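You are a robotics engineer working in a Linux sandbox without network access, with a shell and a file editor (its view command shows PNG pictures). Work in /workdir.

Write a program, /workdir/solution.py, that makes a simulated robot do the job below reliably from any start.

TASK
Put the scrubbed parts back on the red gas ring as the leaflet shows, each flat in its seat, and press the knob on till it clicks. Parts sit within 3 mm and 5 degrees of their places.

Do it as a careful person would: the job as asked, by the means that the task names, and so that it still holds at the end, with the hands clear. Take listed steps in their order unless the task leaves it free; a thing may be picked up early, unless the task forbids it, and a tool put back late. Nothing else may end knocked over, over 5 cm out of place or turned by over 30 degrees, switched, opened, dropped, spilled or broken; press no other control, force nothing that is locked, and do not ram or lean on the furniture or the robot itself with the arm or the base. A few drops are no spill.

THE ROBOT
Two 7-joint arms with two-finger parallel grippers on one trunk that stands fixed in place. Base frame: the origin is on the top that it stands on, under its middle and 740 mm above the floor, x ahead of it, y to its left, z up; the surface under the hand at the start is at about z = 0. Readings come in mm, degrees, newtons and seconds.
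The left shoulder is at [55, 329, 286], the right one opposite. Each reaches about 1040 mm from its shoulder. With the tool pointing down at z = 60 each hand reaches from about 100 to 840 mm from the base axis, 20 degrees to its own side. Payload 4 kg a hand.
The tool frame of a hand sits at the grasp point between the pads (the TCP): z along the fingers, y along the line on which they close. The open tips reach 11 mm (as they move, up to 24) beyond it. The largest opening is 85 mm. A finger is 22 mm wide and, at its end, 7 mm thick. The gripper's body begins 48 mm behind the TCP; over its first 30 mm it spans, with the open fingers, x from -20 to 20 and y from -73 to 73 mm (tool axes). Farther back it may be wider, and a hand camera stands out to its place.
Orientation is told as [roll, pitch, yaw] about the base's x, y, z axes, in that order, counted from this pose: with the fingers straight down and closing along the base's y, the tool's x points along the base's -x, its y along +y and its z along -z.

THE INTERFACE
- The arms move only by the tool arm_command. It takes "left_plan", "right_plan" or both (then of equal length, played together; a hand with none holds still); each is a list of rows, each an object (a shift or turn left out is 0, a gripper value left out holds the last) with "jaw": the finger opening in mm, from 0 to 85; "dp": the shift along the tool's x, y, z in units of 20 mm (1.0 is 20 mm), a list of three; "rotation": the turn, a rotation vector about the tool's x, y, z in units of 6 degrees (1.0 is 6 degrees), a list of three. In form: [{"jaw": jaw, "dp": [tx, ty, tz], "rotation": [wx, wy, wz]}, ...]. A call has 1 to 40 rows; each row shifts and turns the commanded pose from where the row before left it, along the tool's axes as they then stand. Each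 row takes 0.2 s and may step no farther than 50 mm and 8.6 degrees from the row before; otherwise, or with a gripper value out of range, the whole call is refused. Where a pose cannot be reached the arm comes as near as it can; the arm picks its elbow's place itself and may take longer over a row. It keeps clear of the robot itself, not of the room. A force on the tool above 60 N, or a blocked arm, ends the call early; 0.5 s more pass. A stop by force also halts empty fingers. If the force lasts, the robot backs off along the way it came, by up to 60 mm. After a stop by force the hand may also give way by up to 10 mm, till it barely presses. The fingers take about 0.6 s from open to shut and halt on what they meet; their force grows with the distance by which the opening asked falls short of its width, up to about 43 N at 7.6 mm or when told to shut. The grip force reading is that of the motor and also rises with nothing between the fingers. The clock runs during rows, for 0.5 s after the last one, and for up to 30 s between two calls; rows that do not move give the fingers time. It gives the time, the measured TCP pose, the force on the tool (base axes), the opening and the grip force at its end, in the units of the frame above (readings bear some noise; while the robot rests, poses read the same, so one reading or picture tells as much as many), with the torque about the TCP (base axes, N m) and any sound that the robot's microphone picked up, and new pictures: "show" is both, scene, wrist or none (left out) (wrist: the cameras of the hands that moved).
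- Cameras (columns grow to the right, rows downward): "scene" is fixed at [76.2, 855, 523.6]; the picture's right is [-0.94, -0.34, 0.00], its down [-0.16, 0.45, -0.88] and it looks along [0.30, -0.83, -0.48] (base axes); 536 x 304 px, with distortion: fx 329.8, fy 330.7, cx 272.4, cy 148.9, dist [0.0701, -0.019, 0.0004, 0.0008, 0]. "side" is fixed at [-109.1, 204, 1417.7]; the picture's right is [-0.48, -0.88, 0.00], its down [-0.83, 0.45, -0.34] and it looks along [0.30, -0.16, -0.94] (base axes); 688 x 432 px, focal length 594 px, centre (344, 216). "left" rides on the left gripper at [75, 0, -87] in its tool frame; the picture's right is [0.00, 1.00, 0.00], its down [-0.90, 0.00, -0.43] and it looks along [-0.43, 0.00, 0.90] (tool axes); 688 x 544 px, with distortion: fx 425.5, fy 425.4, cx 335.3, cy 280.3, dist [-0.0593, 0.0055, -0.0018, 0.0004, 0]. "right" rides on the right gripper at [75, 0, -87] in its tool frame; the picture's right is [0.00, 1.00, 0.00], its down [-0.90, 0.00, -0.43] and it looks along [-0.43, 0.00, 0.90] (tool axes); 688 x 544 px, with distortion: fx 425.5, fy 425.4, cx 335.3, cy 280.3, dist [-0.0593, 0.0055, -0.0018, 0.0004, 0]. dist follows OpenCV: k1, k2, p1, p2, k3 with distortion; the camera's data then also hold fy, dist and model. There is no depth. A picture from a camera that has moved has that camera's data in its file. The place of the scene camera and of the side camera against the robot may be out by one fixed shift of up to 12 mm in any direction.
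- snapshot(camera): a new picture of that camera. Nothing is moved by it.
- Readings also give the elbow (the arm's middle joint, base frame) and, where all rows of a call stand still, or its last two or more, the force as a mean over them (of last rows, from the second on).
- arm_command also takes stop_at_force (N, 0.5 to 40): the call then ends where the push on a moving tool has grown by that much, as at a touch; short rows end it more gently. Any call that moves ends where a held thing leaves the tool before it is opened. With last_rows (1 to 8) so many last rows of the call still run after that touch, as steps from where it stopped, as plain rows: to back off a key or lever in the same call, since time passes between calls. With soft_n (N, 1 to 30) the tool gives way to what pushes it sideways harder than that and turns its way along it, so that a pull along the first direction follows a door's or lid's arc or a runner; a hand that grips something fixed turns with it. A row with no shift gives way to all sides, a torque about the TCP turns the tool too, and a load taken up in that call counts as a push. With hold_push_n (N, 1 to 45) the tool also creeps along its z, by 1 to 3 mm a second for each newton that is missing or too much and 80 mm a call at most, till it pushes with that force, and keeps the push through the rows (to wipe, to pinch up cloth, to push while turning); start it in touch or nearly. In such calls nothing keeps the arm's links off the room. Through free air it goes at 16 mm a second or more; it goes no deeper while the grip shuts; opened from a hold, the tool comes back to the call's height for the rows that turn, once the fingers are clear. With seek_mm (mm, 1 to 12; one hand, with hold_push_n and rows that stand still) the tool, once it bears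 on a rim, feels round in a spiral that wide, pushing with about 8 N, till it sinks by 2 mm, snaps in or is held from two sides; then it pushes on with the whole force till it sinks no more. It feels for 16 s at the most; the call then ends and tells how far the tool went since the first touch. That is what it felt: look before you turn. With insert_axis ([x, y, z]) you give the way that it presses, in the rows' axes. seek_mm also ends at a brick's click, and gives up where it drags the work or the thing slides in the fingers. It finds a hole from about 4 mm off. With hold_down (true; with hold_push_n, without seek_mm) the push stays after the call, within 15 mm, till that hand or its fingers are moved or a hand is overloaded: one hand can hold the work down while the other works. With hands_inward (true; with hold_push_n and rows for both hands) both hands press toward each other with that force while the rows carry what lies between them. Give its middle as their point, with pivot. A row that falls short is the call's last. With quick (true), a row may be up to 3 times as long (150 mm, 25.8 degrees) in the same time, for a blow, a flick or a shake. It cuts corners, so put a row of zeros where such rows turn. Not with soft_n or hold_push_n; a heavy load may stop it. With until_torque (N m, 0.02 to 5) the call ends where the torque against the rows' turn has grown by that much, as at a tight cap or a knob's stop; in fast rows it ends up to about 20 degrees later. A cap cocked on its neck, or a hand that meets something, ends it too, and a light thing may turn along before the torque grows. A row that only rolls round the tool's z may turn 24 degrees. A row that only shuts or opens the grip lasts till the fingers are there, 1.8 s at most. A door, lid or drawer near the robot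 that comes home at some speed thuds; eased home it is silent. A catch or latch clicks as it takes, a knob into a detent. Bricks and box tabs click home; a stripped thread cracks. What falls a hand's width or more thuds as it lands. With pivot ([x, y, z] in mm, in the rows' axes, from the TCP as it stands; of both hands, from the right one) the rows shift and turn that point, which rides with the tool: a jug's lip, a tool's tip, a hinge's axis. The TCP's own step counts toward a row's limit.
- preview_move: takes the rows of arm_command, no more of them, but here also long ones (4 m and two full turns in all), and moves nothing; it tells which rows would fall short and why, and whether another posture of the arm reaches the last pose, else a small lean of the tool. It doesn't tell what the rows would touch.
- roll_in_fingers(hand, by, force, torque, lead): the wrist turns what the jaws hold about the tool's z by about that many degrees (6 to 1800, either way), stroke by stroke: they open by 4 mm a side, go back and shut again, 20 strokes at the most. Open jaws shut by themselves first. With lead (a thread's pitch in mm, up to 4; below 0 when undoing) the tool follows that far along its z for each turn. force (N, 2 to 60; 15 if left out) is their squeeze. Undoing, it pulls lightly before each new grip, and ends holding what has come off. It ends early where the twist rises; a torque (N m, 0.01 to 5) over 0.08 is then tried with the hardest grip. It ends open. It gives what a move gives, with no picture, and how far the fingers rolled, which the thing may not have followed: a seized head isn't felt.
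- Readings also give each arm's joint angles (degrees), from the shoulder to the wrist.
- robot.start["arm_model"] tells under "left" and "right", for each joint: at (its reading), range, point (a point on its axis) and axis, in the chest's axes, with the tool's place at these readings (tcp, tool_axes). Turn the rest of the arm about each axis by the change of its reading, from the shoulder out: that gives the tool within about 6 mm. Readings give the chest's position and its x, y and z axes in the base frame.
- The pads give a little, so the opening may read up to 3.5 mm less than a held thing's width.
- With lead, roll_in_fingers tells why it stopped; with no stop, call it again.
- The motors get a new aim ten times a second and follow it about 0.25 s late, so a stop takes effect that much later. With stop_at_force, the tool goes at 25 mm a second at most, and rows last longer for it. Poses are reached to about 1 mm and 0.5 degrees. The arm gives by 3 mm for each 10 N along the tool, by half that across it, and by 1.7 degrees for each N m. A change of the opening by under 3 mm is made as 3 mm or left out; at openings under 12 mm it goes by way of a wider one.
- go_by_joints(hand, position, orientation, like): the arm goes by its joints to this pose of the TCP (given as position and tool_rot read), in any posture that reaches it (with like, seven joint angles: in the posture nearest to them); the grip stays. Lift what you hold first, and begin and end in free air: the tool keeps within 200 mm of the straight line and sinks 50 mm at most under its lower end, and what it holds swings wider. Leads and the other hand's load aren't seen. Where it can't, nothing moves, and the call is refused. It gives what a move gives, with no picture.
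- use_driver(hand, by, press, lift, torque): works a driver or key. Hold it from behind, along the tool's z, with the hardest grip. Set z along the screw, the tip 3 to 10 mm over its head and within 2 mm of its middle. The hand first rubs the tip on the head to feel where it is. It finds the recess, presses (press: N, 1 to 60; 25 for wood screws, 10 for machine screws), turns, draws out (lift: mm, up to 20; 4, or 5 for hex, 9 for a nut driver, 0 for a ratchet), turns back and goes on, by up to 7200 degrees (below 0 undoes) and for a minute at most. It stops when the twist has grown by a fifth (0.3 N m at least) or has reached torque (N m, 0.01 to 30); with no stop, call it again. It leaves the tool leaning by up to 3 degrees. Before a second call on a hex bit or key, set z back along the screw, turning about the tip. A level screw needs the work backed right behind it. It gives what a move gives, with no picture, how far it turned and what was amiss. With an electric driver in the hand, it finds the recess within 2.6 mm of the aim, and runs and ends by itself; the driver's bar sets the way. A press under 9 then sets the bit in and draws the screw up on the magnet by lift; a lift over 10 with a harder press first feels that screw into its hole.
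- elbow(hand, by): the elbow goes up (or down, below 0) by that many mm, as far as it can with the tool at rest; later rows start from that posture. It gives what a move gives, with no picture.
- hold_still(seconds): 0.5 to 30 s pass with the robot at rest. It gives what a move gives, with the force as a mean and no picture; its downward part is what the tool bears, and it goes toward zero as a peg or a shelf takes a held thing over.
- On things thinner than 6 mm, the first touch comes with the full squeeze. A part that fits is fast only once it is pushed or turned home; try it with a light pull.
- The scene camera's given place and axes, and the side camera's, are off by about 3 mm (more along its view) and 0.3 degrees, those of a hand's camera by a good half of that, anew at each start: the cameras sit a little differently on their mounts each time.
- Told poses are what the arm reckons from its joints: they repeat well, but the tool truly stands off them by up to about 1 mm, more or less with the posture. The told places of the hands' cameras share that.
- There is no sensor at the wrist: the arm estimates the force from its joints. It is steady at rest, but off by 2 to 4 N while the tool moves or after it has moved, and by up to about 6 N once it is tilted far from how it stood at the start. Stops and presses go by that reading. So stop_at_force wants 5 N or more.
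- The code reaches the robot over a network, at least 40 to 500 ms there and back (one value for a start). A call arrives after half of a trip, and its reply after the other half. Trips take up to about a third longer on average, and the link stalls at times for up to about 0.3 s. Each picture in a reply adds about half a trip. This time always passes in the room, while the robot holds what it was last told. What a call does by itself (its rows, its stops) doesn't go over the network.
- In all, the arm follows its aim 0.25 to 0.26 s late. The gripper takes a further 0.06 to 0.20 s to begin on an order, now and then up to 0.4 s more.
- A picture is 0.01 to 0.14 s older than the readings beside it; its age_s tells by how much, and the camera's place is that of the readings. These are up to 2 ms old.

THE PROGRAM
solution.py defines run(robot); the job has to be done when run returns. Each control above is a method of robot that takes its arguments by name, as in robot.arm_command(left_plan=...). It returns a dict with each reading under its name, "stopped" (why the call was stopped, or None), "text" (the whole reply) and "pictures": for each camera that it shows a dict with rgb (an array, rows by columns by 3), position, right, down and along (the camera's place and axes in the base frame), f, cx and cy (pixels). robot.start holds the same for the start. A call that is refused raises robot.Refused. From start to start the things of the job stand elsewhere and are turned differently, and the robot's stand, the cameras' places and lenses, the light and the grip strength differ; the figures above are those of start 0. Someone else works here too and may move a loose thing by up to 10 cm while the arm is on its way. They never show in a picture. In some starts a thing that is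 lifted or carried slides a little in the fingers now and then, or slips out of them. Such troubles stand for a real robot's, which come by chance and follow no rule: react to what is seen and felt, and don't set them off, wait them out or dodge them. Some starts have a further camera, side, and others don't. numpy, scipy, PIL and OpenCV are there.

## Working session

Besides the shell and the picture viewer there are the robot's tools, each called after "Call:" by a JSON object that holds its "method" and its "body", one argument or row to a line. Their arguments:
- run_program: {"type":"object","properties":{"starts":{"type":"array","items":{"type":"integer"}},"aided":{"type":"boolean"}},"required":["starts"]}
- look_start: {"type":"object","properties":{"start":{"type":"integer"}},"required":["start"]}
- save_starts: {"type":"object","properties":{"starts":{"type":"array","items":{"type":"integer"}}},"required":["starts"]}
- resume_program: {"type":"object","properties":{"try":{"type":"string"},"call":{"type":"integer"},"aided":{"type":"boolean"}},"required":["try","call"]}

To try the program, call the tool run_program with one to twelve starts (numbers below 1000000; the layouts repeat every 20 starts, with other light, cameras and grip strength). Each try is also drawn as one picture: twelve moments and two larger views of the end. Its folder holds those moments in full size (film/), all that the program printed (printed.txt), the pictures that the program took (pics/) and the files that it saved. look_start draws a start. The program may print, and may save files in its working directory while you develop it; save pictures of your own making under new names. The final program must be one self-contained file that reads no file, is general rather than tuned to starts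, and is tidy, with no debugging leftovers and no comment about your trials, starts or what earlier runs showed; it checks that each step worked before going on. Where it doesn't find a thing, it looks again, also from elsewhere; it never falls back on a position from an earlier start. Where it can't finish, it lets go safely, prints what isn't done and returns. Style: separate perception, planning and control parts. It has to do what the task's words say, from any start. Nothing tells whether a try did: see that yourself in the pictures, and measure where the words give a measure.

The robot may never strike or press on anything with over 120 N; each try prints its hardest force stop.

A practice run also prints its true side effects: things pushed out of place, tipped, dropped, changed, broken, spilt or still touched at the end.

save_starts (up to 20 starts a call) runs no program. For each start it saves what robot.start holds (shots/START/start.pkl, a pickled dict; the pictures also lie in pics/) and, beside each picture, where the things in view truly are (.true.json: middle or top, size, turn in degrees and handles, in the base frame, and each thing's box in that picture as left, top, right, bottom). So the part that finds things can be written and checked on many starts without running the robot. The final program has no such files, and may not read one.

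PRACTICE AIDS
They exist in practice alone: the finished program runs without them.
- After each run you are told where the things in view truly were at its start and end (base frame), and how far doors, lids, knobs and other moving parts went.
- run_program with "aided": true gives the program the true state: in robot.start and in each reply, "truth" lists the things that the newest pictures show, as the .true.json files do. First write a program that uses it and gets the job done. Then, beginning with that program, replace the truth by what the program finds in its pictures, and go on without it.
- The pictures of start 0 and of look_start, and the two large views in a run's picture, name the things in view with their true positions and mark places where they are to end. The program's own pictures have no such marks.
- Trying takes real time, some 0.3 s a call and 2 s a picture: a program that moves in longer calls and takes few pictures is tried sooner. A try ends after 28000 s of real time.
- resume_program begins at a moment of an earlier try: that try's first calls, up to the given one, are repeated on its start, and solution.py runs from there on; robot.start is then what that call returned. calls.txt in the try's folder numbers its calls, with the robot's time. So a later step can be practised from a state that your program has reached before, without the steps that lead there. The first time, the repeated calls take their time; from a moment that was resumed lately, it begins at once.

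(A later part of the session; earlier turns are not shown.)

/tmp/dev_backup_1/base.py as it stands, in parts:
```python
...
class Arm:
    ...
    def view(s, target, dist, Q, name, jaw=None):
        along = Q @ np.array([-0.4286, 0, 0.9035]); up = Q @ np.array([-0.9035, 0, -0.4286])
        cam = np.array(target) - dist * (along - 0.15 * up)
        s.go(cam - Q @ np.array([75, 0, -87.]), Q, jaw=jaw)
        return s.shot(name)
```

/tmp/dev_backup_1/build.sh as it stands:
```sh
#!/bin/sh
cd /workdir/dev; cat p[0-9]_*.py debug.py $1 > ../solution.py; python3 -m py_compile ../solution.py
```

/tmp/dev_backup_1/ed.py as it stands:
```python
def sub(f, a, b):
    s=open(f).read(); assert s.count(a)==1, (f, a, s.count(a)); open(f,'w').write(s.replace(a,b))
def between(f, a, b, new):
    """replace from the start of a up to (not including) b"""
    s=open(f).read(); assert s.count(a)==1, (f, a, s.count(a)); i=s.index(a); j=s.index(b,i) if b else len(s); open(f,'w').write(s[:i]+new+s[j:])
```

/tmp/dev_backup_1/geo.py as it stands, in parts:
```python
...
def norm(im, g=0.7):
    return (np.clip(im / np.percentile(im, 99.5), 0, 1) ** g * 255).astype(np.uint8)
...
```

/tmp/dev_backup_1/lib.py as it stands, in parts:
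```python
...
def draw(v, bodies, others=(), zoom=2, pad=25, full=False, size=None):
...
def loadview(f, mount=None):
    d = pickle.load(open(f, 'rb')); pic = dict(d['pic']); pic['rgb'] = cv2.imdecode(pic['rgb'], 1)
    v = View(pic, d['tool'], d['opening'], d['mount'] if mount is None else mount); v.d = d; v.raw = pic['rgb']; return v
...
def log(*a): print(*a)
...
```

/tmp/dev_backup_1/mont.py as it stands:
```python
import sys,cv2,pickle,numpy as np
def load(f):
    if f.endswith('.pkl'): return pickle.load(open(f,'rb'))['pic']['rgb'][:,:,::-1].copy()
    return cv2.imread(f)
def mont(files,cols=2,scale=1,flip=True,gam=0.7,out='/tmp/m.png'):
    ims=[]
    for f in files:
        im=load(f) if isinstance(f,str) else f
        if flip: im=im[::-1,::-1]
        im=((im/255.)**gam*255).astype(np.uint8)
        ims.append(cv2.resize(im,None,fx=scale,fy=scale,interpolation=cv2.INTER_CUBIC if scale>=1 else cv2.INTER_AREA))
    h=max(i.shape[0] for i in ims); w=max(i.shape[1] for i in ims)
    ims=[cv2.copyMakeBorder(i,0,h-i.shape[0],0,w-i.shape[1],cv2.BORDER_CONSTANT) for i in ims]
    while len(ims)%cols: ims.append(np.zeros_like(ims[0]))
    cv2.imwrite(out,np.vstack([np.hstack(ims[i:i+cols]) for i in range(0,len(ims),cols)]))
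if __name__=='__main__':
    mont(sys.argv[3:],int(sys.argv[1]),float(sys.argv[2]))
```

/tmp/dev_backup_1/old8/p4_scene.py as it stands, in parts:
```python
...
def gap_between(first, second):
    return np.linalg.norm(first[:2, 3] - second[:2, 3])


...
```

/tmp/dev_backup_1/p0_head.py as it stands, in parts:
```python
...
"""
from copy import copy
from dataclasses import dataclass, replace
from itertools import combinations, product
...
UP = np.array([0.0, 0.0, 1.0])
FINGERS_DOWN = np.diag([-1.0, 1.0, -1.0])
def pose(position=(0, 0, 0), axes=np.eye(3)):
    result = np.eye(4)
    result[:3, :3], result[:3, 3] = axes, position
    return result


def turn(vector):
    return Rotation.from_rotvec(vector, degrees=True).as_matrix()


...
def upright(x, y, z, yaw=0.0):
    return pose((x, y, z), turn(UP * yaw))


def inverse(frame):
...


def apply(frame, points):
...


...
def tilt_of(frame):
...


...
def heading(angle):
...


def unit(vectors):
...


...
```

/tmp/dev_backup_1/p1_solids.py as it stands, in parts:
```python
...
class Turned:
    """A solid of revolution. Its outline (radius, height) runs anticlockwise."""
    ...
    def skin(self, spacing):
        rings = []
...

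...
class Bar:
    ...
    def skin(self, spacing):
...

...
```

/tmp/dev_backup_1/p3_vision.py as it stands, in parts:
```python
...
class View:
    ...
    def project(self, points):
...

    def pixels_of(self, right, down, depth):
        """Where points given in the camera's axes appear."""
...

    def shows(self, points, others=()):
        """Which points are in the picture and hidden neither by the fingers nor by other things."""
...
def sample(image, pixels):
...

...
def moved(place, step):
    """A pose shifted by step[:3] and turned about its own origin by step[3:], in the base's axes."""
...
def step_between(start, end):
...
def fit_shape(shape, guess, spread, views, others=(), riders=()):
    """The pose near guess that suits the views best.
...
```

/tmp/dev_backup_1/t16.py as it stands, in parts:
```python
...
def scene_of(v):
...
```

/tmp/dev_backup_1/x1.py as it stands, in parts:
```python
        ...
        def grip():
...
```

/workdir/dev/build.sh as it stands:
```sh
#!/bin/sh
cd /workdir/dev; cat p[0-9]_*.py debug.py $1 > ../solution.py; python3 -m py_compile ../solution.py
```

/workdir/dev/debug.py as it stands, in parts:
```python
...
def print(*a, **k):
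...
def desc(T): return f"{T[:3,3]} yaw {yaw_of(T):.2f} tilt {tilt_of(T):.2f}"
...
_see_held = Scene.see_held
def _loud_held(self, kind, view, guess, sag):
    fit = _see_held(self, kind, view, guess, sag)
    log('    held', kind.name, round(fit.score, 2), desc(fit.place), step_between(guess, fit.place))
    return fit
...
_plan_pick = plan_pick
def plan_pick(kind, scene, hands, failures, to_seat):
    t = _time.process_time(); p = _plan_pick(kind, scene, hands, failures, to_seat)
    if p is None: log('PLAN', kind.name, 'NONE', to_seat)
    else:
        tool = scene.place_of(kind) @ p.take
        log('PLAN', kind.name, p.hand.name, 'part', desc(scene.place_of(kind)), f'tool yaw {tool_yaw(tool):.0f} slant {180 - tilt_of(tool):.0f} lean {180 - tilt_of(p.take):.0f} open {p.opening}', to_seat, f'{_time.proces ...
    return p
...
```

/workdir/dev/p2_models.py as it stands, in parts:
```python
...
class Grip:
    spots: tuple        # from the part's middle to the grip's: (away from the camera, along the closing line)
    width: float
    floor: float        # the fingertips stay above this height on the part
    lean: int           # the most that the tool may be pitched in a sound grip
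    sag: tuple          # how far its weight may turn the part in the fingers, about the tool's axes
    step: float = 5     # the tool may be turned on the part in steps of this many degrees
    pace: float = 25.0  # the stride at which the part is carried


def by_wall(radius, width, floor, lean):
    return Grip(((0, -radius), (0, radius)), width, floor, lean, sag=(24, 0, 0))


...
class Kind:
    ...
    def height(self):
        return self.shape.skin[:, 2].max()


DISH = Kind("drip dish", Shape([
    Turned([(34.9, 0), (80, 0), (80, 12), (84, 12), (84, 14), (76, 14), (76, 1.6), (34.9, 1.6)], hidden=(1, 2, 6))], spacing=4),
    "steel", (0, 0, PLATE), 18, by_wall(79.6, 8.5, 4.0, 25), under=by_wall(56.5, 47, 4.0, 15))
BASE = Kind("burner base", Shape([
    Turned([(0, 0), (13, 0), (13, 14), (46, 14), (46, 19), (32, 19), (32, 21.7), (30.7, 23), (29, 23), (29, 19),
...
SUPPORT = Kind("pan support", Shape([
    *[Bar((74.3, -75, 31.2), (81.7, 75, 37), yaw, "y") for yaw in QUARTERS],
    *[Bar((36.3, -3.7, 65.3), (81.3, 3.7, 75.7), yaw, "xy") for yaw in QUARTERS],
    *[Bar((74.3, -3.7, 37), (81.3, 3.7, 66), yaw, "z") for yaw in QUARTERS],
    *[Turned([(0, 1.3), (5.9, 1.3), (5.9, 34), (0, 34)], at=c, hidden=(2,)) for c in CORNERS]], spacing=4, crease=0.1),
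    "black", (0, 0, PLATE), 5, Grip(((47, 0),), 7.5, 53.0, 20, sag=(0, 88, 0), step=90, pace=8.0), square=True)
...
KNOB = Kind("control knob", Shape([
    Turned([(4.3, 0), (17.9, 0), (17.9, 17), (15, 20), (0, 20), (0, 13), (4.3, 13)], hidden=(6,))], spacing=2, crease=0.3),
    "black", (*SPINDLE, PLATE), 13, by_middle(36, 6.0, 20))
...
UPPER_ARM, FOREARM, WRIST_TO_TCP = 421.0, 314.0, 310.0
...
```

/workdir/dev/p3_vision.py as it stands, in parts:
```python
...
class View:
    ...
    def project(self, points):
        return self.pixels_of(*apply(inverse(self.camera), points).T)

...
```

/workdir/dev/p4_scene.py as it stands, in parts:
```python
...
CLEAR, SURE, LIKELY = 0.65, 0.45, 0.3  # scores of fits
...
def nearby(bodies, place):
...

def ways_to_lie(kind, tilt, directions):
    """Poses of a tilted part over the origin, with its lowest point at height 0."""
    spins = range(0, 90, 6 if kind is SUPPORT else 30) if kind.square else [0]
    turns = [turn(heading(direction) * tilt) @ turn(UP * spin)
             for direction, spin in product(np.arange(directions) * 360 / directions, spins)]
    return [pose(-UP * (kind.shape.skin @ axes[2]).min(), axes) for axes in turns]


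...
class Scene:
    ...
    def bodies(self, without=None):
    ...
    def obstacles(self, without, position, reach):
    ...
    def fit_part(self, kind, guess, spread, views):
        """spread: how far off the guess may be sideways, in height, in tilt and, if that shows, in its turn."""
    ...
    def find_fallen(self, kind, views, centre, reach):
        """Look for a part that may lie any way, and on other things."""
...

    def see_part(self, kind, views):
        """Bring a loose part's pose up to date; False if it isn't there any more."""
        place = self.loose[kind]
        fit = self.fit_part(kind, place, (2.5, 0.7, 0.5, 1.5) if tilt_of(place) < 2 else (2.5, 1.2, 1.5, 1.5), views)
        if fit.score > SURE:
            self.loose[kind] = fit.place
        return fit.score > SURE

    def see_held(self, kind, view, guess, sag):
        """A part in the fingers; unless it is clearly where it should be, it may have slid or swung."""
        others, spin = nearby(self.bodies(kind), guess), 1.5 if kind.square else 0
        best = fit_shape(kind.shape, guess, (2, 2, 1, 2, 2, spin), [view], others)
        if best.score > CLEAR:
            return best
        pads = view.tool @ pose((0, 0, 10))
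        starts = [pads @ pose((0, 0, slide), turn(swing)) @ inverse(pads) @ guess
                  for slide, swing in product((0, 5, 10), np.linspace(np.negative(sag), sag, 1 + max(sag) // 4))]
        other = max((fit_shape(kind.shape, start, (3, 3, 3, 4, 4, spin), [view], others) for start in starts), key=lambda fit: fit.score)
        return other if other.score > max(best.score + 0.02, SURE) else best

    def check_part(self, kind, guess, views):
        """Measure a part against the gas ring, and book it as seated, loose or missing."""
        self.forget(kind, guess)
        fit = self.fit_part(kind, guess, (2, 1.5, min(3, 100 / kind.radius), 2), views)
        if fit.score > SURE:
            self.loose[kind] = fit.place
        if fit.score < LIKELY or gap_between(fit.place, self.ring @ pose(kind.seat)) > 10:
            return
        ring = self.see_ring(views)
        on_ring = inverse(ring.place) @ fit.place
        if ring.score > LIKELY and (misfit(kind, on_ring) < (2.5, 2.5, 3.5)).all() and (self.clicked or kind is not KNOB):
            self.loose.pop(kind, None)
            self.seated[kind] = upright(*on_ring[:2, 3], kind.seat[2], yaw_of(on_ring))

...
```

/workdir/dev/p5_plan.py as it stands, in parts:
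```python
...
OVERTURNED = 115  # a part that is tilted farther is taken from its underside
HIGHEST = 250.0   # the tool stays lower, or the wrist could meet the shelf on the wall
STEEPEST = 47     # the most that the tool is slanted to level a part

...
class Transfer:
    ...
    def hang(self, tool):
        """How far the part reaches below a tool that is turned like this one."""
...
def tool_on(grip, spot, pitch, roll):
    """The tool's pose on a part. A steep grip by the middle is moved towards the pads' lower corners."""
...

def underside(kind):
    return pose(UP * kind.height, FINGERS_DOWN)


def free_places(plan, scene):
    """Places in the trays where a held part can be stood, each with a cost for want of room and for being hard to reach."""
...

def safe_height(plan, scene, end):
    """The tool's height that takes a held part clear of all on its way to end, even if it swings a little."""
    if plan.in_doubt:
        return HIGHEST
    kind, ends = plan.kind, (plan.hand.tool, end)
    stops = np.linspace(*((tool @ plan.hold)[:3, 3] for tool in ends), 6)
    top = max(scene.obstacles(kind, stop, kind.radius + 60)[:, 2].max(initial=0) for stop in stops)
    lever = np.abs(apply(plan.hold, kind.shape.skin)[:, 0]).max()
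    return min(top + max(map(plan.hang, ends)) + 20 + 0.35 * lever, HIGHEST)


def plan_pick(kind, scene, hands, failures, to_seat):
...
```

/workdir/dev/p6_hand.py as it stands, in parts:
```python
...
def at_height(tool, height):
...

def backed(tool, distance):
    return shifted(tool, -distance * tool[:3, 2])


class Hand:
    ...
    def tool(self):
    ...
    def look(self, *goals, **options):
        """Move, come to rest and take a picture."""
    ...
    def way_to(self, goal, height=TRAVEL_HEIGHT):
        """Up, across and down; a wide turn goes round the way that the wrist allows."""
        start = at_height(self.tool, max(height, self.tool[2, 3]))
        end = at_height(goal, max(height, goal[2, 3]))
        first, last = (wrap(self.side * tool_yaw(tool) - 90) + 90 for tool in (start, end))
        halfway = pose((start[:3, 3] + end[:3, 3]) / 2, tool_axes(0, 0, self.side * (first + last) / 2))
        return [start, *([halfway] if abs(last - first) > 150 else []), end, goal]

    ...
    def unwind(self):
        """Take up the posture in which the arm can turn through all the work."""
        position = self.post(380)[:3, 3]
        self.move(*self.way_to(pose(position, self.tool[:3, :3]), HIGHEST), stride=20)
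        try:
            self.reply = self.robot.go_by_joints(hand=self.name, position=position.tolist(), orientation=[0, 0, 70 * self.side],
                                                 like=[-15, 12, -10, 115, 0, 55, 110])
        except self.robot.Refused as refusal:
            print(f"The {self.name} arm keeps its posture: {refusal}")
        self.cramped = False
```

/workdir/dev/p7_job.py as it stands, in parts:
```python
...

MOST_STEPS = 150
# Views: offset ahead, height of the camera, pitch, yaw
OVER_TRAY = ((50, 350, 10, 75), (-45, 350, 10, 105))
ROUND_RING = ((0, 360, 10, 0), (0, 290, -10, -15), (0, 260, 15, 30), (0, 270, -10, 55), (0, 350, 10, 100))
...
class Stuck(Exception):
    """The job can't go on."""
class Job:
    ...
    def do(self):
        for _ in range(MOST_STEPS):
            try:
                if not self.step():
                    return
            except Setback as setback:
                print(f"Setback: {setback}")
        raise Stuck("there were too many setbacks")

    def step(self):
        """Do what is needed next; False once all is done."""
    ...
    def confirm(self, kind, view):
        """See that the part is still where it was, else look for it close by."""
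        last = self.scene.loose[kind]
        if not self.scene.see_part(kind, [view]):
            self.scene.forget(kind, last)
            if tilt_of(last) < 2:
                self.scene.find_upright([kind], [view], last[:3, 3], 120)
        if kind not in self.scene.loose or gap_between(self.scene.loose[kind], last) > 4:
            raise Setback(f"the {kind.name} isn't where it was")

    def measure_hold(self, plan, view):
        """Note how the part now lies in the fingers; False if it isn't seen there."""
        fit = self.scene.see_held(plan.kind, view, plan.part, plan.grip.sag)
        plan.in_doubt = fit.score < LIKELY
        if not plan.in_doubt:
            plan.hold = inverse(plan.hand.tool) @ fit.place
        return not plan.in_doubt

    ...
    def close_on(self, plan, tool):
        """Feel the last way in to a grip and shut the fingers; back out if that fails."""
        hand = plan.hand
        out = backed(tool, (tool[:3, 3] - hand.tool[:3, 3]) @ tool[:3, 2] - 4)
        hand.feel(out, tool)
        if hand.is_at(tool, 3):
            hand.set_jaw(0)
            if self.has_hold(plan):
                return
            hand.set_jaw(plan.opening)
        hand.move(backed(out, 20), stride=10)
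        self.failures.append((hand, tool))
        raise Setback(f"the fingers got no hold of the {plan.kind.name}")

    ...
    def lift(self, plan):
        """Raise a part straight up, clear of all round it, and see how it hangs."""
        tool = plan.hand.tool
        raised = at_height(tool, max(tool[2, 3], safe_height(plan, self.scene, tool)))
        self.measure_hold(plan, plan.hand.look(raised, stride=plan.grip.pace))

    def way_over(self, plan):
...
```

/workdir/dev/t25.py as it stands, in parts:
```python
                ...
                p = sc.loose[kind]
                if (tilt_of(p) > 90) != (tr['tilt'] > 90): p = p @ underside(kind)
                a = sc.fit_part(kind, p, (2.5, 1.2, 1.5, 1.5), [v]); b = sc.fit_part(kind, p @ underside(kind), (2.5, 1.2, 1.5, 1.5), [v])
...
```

```bash
cd /workdir/dev; cat > /tmp/edit5.py <<'EOF'
from ed import *
# models: underside and swings belong with the kinds and grips
sub('p5_plan.py', '''def underside(kind):
    return pose(UP * kind.height, FINGERS_DOWN)


''', '')
sub('p2_models.py', '''        return self.shape.skin[:, 2].max()
''', '''        return self.shape.skin[:, 2].max()

    @property
    def flip(self):
        """The pose that turns it upside down where it stands."""
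        return pose(UP * self.height, FINGERS_DOWN)
''')
s=open('p5_plan.py').read().replace('underside(kind)','kind.flip'); open('p5_plan.py','w').write(s)
sub('p2_models.py', '''    pace: float = 25.0  # the stride at which the part is carried
''', '''    pace: float = 25.0  # the stride at which the part is carried

    @property
    def swings(self):
        return [turn(swing) for swing in np.linspace(np.negative(self.sag), self.sag, 1 + max(self.sag) // 4)]
''')
sub('p2_models.py', 'Turned([(4.3, 0), (17.9, 0), (17.9, 17), (15, 20), (0, 20), (0, 13), (4.3, 13)], hidden=(6,))], spacing=2, crease=0.3)',
    'Turned([(4.7, 0), (17.9, 0), (17.9, 17), (15, 20), (0, 20), (0, 13), (4, 13), (4, 0.7)], hidden=(6,))], spacing=2, crease=0.3)')
# scene
between('p4_scene.py', '    def see_part(self', '    def check_part', '''    def see_part(self, kind, views):
        """Bring a loose part's pose up to date, and which way up it lies; False if it isn't there any more."""
        place = self.loose[kind]
        spread = (2.5, 0.7, 0.5, 1.5) if tilt_of(place) < 2 else (2.5, 1.2, 1.5, 1.5)
        fit = self.fit_part(kind, place, spread, views)
        if fit.score < CLEAR:
            fit = better(fit, self.fit_part(kind, place, (8, *spread[1:]), views))
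        fit = better(fit, self.fit_part(kind, fit.place @ kind.flip, spread, views))
        if fit.score > SURE:
            self.loose[kind] = fit.place
        return fit.score > SURE

    def see_held(self, kind, grip, view, guess):
        """A part in the fingers; unless it is clearly where it should be, it may have slid or swung."""
        others, spin = nearby(self.bodies(kind), guess), 1.5 if kind.square else 0
        fit = fit_shape(kind.shape, guess, (2, 2, 1, 2, 2, spin), [view], others)
        if fit.score > CLEAR:
            return fit
        pads = view.tool @ pose((0, 0, 10))
        starts = [pads @ pose((0, 0, slide), swing) @ inverse(pads) @ guess for slide, swing in product((0, 5, 10), grip.swings)]
        for _ in range(2):
            fits = sorted((fit_shape(kind.shape, start, (3, 3, 3, 4, 4, spin), [view], others) for start in starts),
                          key=lambda fit: -fit.score)
            starts = [fit.place for fit in fits[:5]]
        return fits[0] if fits[0].score > max(fit.score + 0.02, SURE) else fit

''')
sub('p4_scene.py', '''def ways_to_lie(''', '''def better(fit, rival):
    return rival if rival.merit > fit.merit + 2 else fit


def ways_to_lie(''')
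sub('p7_job.py', 'see_held(plan.kind, view, plan.part, plan.grip.sag)', 'see_held(plan.kind, plan.grip, view, plan.part)')
sub('debug.py', '''def _loud_held(self, kind, view, guess, sag):
    fit = _see_held(self, kind, view, guess, sag)''', '''def _loud_held(self, kind, grip, view, guess):
    fit = _see_held(self, kind, grip, view, guess)''')
sub('p7_job.py', 'or gap_between(self.scene.loose[kind], last) > 4:', 'or np.linalg.norm(step_between(last, self.scene.loose[kind])[:3]) > 4:')
# heights
between('p5_plan.py', 'def safe_height', 'def plan_pick', '''def safe_height(plan, scene, end):
    """The tool's height that takes a held part clear of all on its way to end, even if it swings."""
    kind, ends = plan.kind, (plan.hand.tool, end)
    stops = np.linspace(*((tool @ plan.hold)[:3, 3] for tool in ends), 6)
    top = max(scene.obstacles(kind, stop, kind.radius + 60)[:, 2].max(initial=0) for stop in stops)
    if plan.in_doubt:
        return top + 20 + np.linalg.norm(apply(plan.hold, kind.shape.skin), axis=1).max()
    return top + 20 + max(plan.hang(tool @ pose(axes=swing)) for tool, swing in product(ends, plan.grip.swings))


''')
sub('p5_plan.py', '''HIGHEST = 250.0   # the tool stays lower, or the wrist could meet the shelf on the wall
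''', '')
sub('p6_hand.py', '''def backed(tool, distance):''', '''def raised(tool, height):
    """At least this high, as far as the shelf on the wall leaves room for the wrist."""
    ceiling = 250 + max(0, 420 - backed(tool, WRIST_TO_TCP)[0, 3])
    return at_height(tool, max(tool[2, 3], min(height, ceiling)))


def backed(tool, distance):''')
sub('p6_hand.py', '''        start = at_height(self.tool, max(height, self.tool[2, 3]))
        end = at_height(goal, max(height, goal[2, 3]))
''', '''        start, end = raised(self.tool, height), raised(goal, height)
''')
sub('p6_hand.py', 'self.tool[:3, :3]), HIGHEST), stride=20)', 'self.tool[:3, :3]), 260), stride=20)')
sub('p7_job.py', '''        tool = plan.hand.tool
        raised = at_height(tool, max(tool[2, 3], safe_height(plan, self.scene, tool)))
        self.measure_hold(plan, plan.hand.look(raised, stride=plan.grip.pace))
''', '''        hand = plan.hand
        self.measure_hold(plan, hand.look(raised(hand.tool, safe_height(plan, self.scene, hand.tool)), stride=plan.grip.pace))
''')
EOF
PYTHONPATH=. python3 /tmp/edit5.py; sed -i 's/p @ underside(kind)/p @ kind.flip/g' t25.py; python3 t25.py "control knob" | awk 'NR%3==0 || /t180/'; cat > t22.py <<'EOF'
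from lib import *
from t16 import scene_of
for run, ns, kind in (('016_start25', (19, 21), DISH), ('016_start25', (71,), SUPPORT), ('017_start29', (87, 88), SUPPORT)):
    for n in ns:
        v = loadview(f'/workdir/runs/{run}/v{n:03d}.pkl')
        sc = scene_of(v)
        tr = v.d['truth']; tr = tr['things'] if isinstance(tr, dict) else tr
        tr = [x for x in tr if x['name'] == kind.name][0]
        for jit in range(3):
            g = moved(v.tool @ inverse(tool_on(kind.grip, kind.grip.spots[-1], 0, 0)), np.random.default_rng(jit).normal(size=6) * (1, 1, 1, 1.5, 1.5, .3))
            t = time.process_time(); fit = sc.see_held(kind, kind.grip, v, g)
            print(run, n, f'slant {180-tilt_of(v.tool):.0f}', round(fit.score, 2), apply(fit.place, UP * kind.height / 2), round(tilt_of(fit.place)), 'true', tr['centre'], tr['tilt'], f'{time.process_time() - t:.1f}s')
v = loadview('/workdir/runs/017_start29/v076.pkl'); sc = scene_of(v); print(sc.see_part(SUPPORT, [v]), desc(sc.loose[SUPPORT]))
vs = [loadview(f'/workdir/runs/017_start28/v{n:03d}.pkl') for n in (98, 99, 100)]; sc = scene_of(vs[0]); sc.find_fallen(KNOB, vs, np.array([358, 400, 4.]), 130); print(desc(sc.loose[KNOB]))
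vs = [loadview(f'/workdir/runs/017_start28/v{n:03d}.pkl') for n in (113,)]; sc = scene_of(vs[0]); print(desc(sc.loose[KNOB])); sc.see_part(KNOB, vs); print(desc(sc.loose[KNOB]))
EOF
python3 t22.py
```

```text
013_start23 [88, 89] t  0 right 0.76   32 wrong 0.69   28     | t  0 right 0.72   29 wrong 0.59   19    
013_start24 [99, 100] t  0 right 0.79   34 wrong 0.69   28     | t  0 right 0.80   35 wrong 0.69   28    
013_start26 [90, 91] t  0 right 0.79   34 wrong 0.71   29     | t  0 right 0.71   28 wrong 0.59   19    
016_start22 [80, 81] t  0 right 0.90   42 wrong 0.71   29     | t  0 right 0.82   36 wrong 0.69   27    
017_start28 [96, 97] t  0 right 0.77   32 wrong 0.70   28     | t  0 right 0.72   29 wrong 0.59   20    
017_start28 [113, 114] t180 right 0.73   31 wrong 0.71   28     | t180 right 0.76   33 wrong 0.77   32 BAD
017_start28 [135, 136] t180 right 0.76   33 wrong 0.72   29     | t180 right 0.71   29 wrong 0.71   28 BAD
017_start28 [157, 158] t180 right 0.73   31 wrong 0.69   26     | t180 right 0.72   30 wrong 0.72   29 BAD
017_start29 [164, 165] t  0 right 0.79   34 wrong 0.67   26     | t  0 right 0.82   36 wrong 0.66   25    
017_start32 [108, 109] t  0 right 0.85   38 wrong 0.68   27     | t  0 right 0.79   34 wrong 0.66   26    
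017_start34 [88, 89] t  0 right 0.87   40 wrong 0.69   28     | t  0 right 0.81   36 wrong 0.68   26    
016_start25 19 slant 4 0.61 [377.25  11.   122.56] 21 true [378.0, 11.0, 122.0] 20 2.4s
016_start25 19 slant 4 0.61 [377.27  10.99 122.56] 21 true [378.0, 11.0, 122.0] 20 2.4s
016_start25 19 slant 4 0.61 [377.25  11.   122.59] 21 true [378.0, 11.0, 122.0] 20 2.5s
016_start25 21 slant 4 0.6 [403.28 306.19 105.76] 23 true [403.0, 306.0, 106.0] 23 2.3s
016_start25 21 slant 4 0.61 [403.29 306.19 105.78] 23 true [403.0, 306.0, 106.0] 23 2.4s
016_start25 21 slant 4 0.6 [403.29 306.19 105.76] 23 true [403.0, 306.0, 106.0] 23 2.4s
016_start25 71 slant 1 0.78 [383.17 -22.09 189.9 ] 49 true [383.0, -22.0, 190.0] 49 9.7s
016_start25 71 slant 1 0.78 [383.17 -22.09 189.9 ] 49 true [383.0, -22.0, 190.0] 49 9.4s
016_start25 71 slant 1 0.78 [383.17 -22.09 189.9 ] 49 true [383.0, -22.0, 190.0] 49 9.6s
017_start29 87 slant 0 0.73 [349.05   1.07 185.36] 44 true [349.0, 1.0, 186.0] 44 9.7s
017_start29 87 slant 0 0.73 [349.05   1.07 185.37] 44 true [349.0, 1.0, 186.0] 44 9.7s
017_start29 87 slant 0 0.73 [349.05   1.08 185.36] 44 true [349.0, 1.0, 186.0] 44 9.8s
017_start29 88 slant 0 0.73 [349.34   1.01 186.18] 44 true [349.0, 1.0, 186.0] 44 10.0s
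017_start29 88 slant 0 0.73 [349.34   1.01 186.18] 44 true [349.0, 1.0, 186.0] 44 10.0s
017_start29 88 slant 0 0.73 [349.34   1.01 186.17] 44 true [349.0, 1.0, 186.0] 44 9.7s
True [ 443.92 -306.99    3.68] yaw 12.13 tilt 0.20
[356.97 413.46   4.9 ] yaw -4.08 tilt 1.11
[ 353.9  -291.29    6.74] yaw 89.70 tilt 0.18
[ 353.75 -290.95    6.65] yaw 89.70 tilt 0.20
```

```bash
cd /workdir/dev; cat > /tmp/c.py <<'EOF'
import sys; sys.path.insert(0,'/workdir/dev')
from lib import *
from t16 import scene_of
ims=[]
for n in (109, 113, 114, 136):
    v=loadview(f'/workdir/runs/017_start28/v{n:03d}.pkl'); sc=scene_of(v)
    p=sc.loose.get(KNOB, upright(354,-291,4))@KNOB.flip
    f=sc.fit_part(KNOB,p,(2.5,1.2,1.5,1.5),[v])
    prof=[sample(v.channels, v.project(apply(f.place, heading(np.arange(0,360,15.))*r))[None])[0,:,0].mean() for r in np.arange(0,9,.5)]
    print(n, desc(f.place), round(f.score,2), 'faint', round(v.faint,2), np.round(prof).astype(int))
    ims.append(cv2.resize(draw(v,[(KNOB.shape,f.place)],zoom=4,pad=8),(380,380)))
cv2.imwrite('/tmp/m.png',np.hstack(ims))
EOF
python3 /tmp/c.py
```

```text
109 [ 353.84 -291.21   23.78] yaw -98.36 tilt 179.63 0.78 faint 1.0 [ 1  1  2  1  1  1  1  2  5 10 16 21 25 26 26 26 26 26]
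113 [ 353.37 -290.75   24.59] yaw -9.51 tilt 179.57 0.73 faint 1.06 [ 2  2  2  2  2  2  2  3  6 11 16 19 21 21 21 21 21 21]
114 [ 353.81 -291.22   24.03] yaw 160.65 tilt 179.75 0.76 faint 1.02 [ 1  1  1  1  1  2  2  2  5  9 12 12 11 10 10 10 11 11]
136 [ 353.09 -290.2    24.16] yaw 135.70 tilt 179.54 0.71 faint 0.96 [ 1  1  1  1  1  1  2  3  6 11 13 13 11 11 11 11 11 11]
```

View /tmp/m.png

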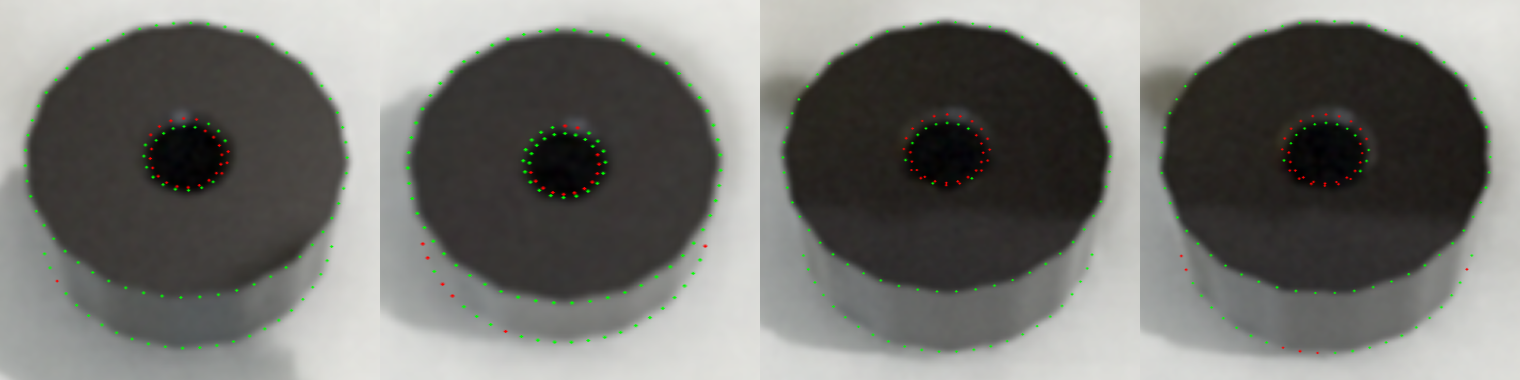

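```bash
cd /workdir/dev; cat > /tmp/edit6.py <<'EOF'
from ed import *
sub('p2_models.py', 'Turned([(4.7, 0), (17.9, 0), (17.9, 17), (15, 20), (0, 20), (0, 13), (4, 13), (4, 0.7)], hidden=(6,))], spacing=2, crease=0.3)',
    'Turned([(4.4, 0), (17.9, 0), (17.9, 17), (15, 20), (0, 20), (0, 13), (4.4, 13)], hidden=(6,))], spacing=2, crease=0.3)')
sub('p4_scene.py', '''        fit = better(fit, self.fit_part(kind, fit.place @ kind.flip, spread, views))
        if fit.score > SURE:
            self.loose[kind] = fit.place
''', '''        if kind is not KNOB:
            fit = better(fit, self.fit_part(kind, fit.place @ kind.flip, spread, views))
        if fit.score > SURE:
            self.loose[kind] = knob_way_up(views[0], fit.place) if kind is KNOB else fit.place
''')
sub('p4_scene.py', '''def ways_to_lie(''', '''def knob_way_up(view, place):
    """The knob's outline is much the same either way up, but only its underside has a dark socket."""
    facing = unit(view.camera[:3, 3] - place[:3, 3]) @ place[:3, 2]
    if abs(facing) < 0.4:
        return place
    underside_in_view, top_in_view = (place, place @ KNOB.flip) if facing < 0 else (place @ KNOB.flip, place)
    circles = [apply(underside_in_view, heading(np.arange(0, 360, 20)) * radius) for radius in (2, 8)]
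    middle, around = sample(view.channels, view.project(np.array(circles)))[..., 0].mean(axis=1)
    return underside_in_view if middle < 0.55 * around else top_in_view


def ways_to_lie(''')
sub('p3_vision.py', "return self.pixels_of(*apply(inverse(self.camera), points).T)", "return self.pixels_of(*np.moveaxis(apply(inverse(self.camera), points), -1, 0))")
# give up on a setback that keeps coming back
sub('p7_job.py', '''        for _ in range(MOST_STEPS):
            try:
                if not self.step():
                    return
            except Setback as setback:
                print(f"Setback: {setback}")
        raise Stuck("there were too many setbacks")
''', '''        setbacks = Counter()
        for _ in range(MOST_STEPS):
            try:
                if not self.step():
                    return
            except Setback as setback:
                print(f"Setback: {setback}")
                setbacks[self.handled, str(setback)] += 1
                if max(setbacks.values()) > MOST_REPEATS:
                    break
        raise Stuck("there were too many setbacks")
''')
sub('p7_job.py', 'MOST_STEPS = 150\n', 'MOST_STEPS = 150\nMOST_REPEATS = 10\n')
sub('p0_head.py', 'from copy import copy\n', 'from collections import Counter\nfrom copy import copy\n')
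EOF
PYTHONPATH=. python3 /tmp/edit6.py; cat > t26.py <<'EOF'
from lib import *
from t16 import scene_of
import re
bad = tot = 0; R = {0: [], 180: []}
for run in sorted(glob.glob('/workdir/runs/01[367]_*')):
    L = open(run + '/log.txt').read(); ns = [int(m) for m in re.findall(r'\[view (\d+)[^\n]*TRUE control knob', L)][:30]
    for n in ns:
        v = loadview(f'{run}/v{n:03d}.pkl')
        tr = v.d['truth']; tr = tr['things'] if isinstance(tr, dict) else tr
        tr = [x for x in tr if x['name'] == 'control knob'][0]
        p = upright(*tr['centre'][:2], tr['centre'][2] - 10)
        if not v.shows(apply(p, [(0, 0, 20)]))[0] or 3 < tr['tilt'] < 177: continue
        sc = scene_of(v); f = sc.fit_part(KNOB, p, (2.5, .7, .5, 1.5), [v])
        if f.score < SURE: continue
        u = f.place @ KNOB.flip
        m, a = sample(v.channels, v.project(np.array([apply(u, heading(np.arange(0, 360, 20)) * r) for r in (2, 8)])))[..., 0].mean(axis=1)
        R[180 * (tr['tilt'] > 90)].append(m / a)
        tot += 1; bad += (tilt_of(knob_way_up(v, f.place)) > 90) != (tr['tilt'] > 90)
print(tot, bad, {k: np.percentile(r, [0, 5, 50, 95, 100]) for k, r in R.items()})
EOF
python3 t26.py; sed -i 's/^DROP_SALT, DROP_COUNT = .*/DROP_SALT, DROP_COUNT = 3, 3/' x2.py; sh build.sh x2.py; rm -f ../runs/017_start28/v[2-9]??.pkl ../runs/017_start28/v1???.pkl; df -h /workdir | tail -1
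```

```text
232 13 {0: array([0.62, 0.83, 1.  , 1.06, 1.1 ]), 180: array([0.1 , 0.1 , 0.85, 1.01, 1.03])}
/dev/vda        252G  7.1G   75G   9% /
```

```bash
cd /workdir; for r in runs/016_* runs/017_*; do echo $r $(stat -c %y $r/v001.pkl | cut -c12-19) $(stat -c %y $r/printed.txt | cut -c12-19) $(stat -c %y $r/film.png | cut -c12-19); done; cd dev; sed -i 's/^        tot += 1.*/&\n        if tr["tilt"] > 90 or m < .8 * a: print(run[-7:], n, tr["centre"], tr["tilt"], desc(f.place), round(f.score, 2), m, a)/; s/01\[367\]_\*/017_start28/' t26.py; python3 t26.py
```

```text
runs/016_start14 13:22:35 13:36:10 00:00:00
runs/016_start22 13:22:38 13:35:46 00:00:00
runs/016_start24 13:22:37 13:33:59 00:00:00
runs/016_start25 13:22:24 13:39:18 00:00:00
runs/017_start28 13:43:55 20:41:07 00:00:00
runs/017_start29 13:43:40 14:12:09 00:00:00
runs/017_start30 13:44:37 14:03:23 00:00:00
runs/017_start31 13:44:33 14:03:33 00:00:00
runs/017_start32 13:44:32 14:02:21 00:00:00
runs/017_start33 13:43:56 14:02:04 00:00:00
runs/017_start34 13:44:37 13:59:52 00:00:00
runs/017_start35 13:43:55 14:02:53 00:00:00
start28 107 [350.0, -201.0, 219.0] 179 [ 350.04 -201.32  211.03] yaw 0.00 tilt 0.17 0.74 9.578001 18.871006
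start28 108 [352.0, -293.0, 54.0] 180 [ 352.21 -292.91   46.52] yaw 0.00 tilt 0.30 0.74 9.719967 17.085045
start28 109 [354.0, -291.0, 14.0] 180 [ 354.   -291.73    5.79] yaw -0.00 tilt 0.04 0.72 2.4752555 25.574568
start28 112 [354.0, -291.0, 14.0] 180 [ 354.1  -293.45    4.09] yaw 0.00 tilt 0.14 0.78 28.957878 33.926
start28 113 [354.0, -291.0, 14.0] 180 [ 354.2  -291.32    5.08] yaw 0.00 tilt 0.17 0.68 2.1813474 21.005817
start28 114 [354.0, -291.0, 14.0] 180 [ 354.17 -291.47    6.18] yaw -0.00 tilt 0.04 0.74 3.6022856 10.130956
start28 115 [353.0, -291.0, 34.0] 180 [ 352.92 -291.38   25.89] yaw -0.00 tilt 0.10 0.75 8.461731 10.068753
start28 116 [252.0, 4.0, 183.0] 179 [251.46   4.18 175.4 ] yaw -0.00 tilt 0.29 0.55 4.893863 5.774177
start28 117 [251.0, 2.0, 85.0] 180 [251.06   2.37  77.53] yaw -0.00 tilt 0.27 0.64 3.8668017 4.6274624
start28 118 [254.0, 6.0, 85.0] 179 [254.22   5.48  77.82] yaw -0.00 tilt 0.45 0.61 4.472471 4.345416
start28 119 [252.0, 4.0, 85.0] 179 [251.91   4.17  77.61] yaw 0.00 tilt 0.31 0.62 3.8043518 4.0728617
start28 120 [251.0, 2.0, 85.0] 180 [250.85   2.4   77.5 ] yaw 0.00 tilt 0.19 0.62 3.4584115 3.5816405
start28 121 [251.0, 4.0, 85.0] 180 [251.29   3.61  77.83] yaw 0.00 tilt 0.17 0.59 4.0230694 5.2048945
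start28 122 [251.0, 3.0, 85.0] 180 [251.28   3.27  77.53] yaw -0.00 tilt 0.20 0.63 4.6444683 5.178912
start28 123 [252.0, 4.0, 85.0] 180 [251.71   3.52  77.57] yaw -0.00 tilt 0.24 0.61 3.6826117 4.266695
start28 124 [248.0, 3.0, 85.0] 180 [247.62   2.56  77.7 ] yaw 0.00 tilt 0.21 0.62 3.8621488 3.8638394
start28 125 [252.0, 3.0, 85.0] 180 [252.03   3.22  77.61] yaw -0.00 tilt 0.17 0.6 3.920653 4.058933
25 13 {0: array([0.94, 0.94, 1.01, 1.06, 1.06]), 180: array([0.1 , 0.1 , 0.85, 1.01, 1.03])}
```

```bash
cd /workdir/dev; cat > /tmp/edit7.py <<'EOF'
from ed import *
sub('p4_scene.py', '''        if kind is not KNOB:
            fit = better(fit, self.fit_part(kind, fit.place @ kind.flip, spread, views))
        if fit.score > SURE:
            self.loose[kind] = knob_way_up(views[0], fit.place) if kind is KNOB else fit.place
''', '''        flipped = self.fit_part(kind, fit.place @ kind.flip, (2.5, 2, 1.5, 1.5), views)
        fit = judge_by_socket(fit, flipped, views[0]) if kind is KNOB else better(fit, flipped)
        if fit.score > SURE:
            self.loose[kind] = fit.place
''')
between('p4_scene.py', 'def knob_way_up', 'def ways_to_lie', '''def judge_by_socket(fit, flipped, view):
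    """The knob's outline is much the same either way up, but only its underside has a dark socket."""
    facing = unit(view.camera[:3, 3] - fit.place[:3, 3]) @ fit.place[:3, 2]
    if abs(facing) < 0.4:
        return fit
    from_below, from_above = (fit, flipped) if facing < 0 else (flipped, fit)
    circles = [apply(from_below.place, heading(np.arange(0, 360, 20)) * radius) for radius in (2, 9)]
    middle, around = sample(view.channels, view.project(np.array(circles)))[..., 0].mean(axis=1)
    return from_below if middle < 0.55 * around else from_above


''')
sub('p7_job.py', 'MOST_REPEATS = 10', 'MOST_REPEATS = 5')
EOF
PYTHONPATH=. python3 /tmp/edit7.py; cat > t26.py <<'EOF'
from lib import *
from t16 import scene_of
import re
res = Counter()
for run in sorted(glob.glob('/workdir/runs/01[367]_*')):
    L = open(run + '/log.txt').read(); ns = [int(m) for m in re.findall(r'\[view (\d+)[^\n]*TRUE control knob', L)]
    for n in [n for n in ns if n < 200]:
        v = loadview(f'{run}/v{n:03d}.pkl')
        tr = v.d['truth']; tr = tr['things'] if isinstance(tr, dict) else tr
        tr = [x for x in tr if x['name'] == 'control knob'][0]
        p = upright(*tr['centre'][:2], tr['centre'][2] - 10)
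        if not v.shows(apply(p, [(0, 0, 20)]))[0] or 3 < tr['tilt'] < 177 or v.d['opening'] < 40: continue
        for belief in (p, p @ KNOB.flip):
            sc = scene_of(v); sc.seated.pop(KNOB, None); sc.loose[KNOB] = belief
            ok = sc.see_part(KNOB, [v])
            right = (tilt_of(sc.loose[KNOB]) > 90) == (tr['tilt'] > 90)
            res[tr['tilt'] > 90, ok, right] += 1
            if ok and not right: print(run[-11:], n, tr['centre'], tr['tilt'], desc(sc.loose[KNOB]))
print(res)
EOF
python3 t26.py
```

```text
Counter({(False, np.True_, np.True_): 288, (True, np.True_, np.True_): 34})
```

```bash
cd /workdir/dev; cat >> debug.py <<'EOF'
_step = Job.step
def _capped(self):
    if max(h.reply['time'] for h in self.hands) > 1300: raise Stuck('DEV time cap')
    return _step(self)
Job.step = _capped
EOF
sh build.sh x2.py
```

```text
(no output)
```

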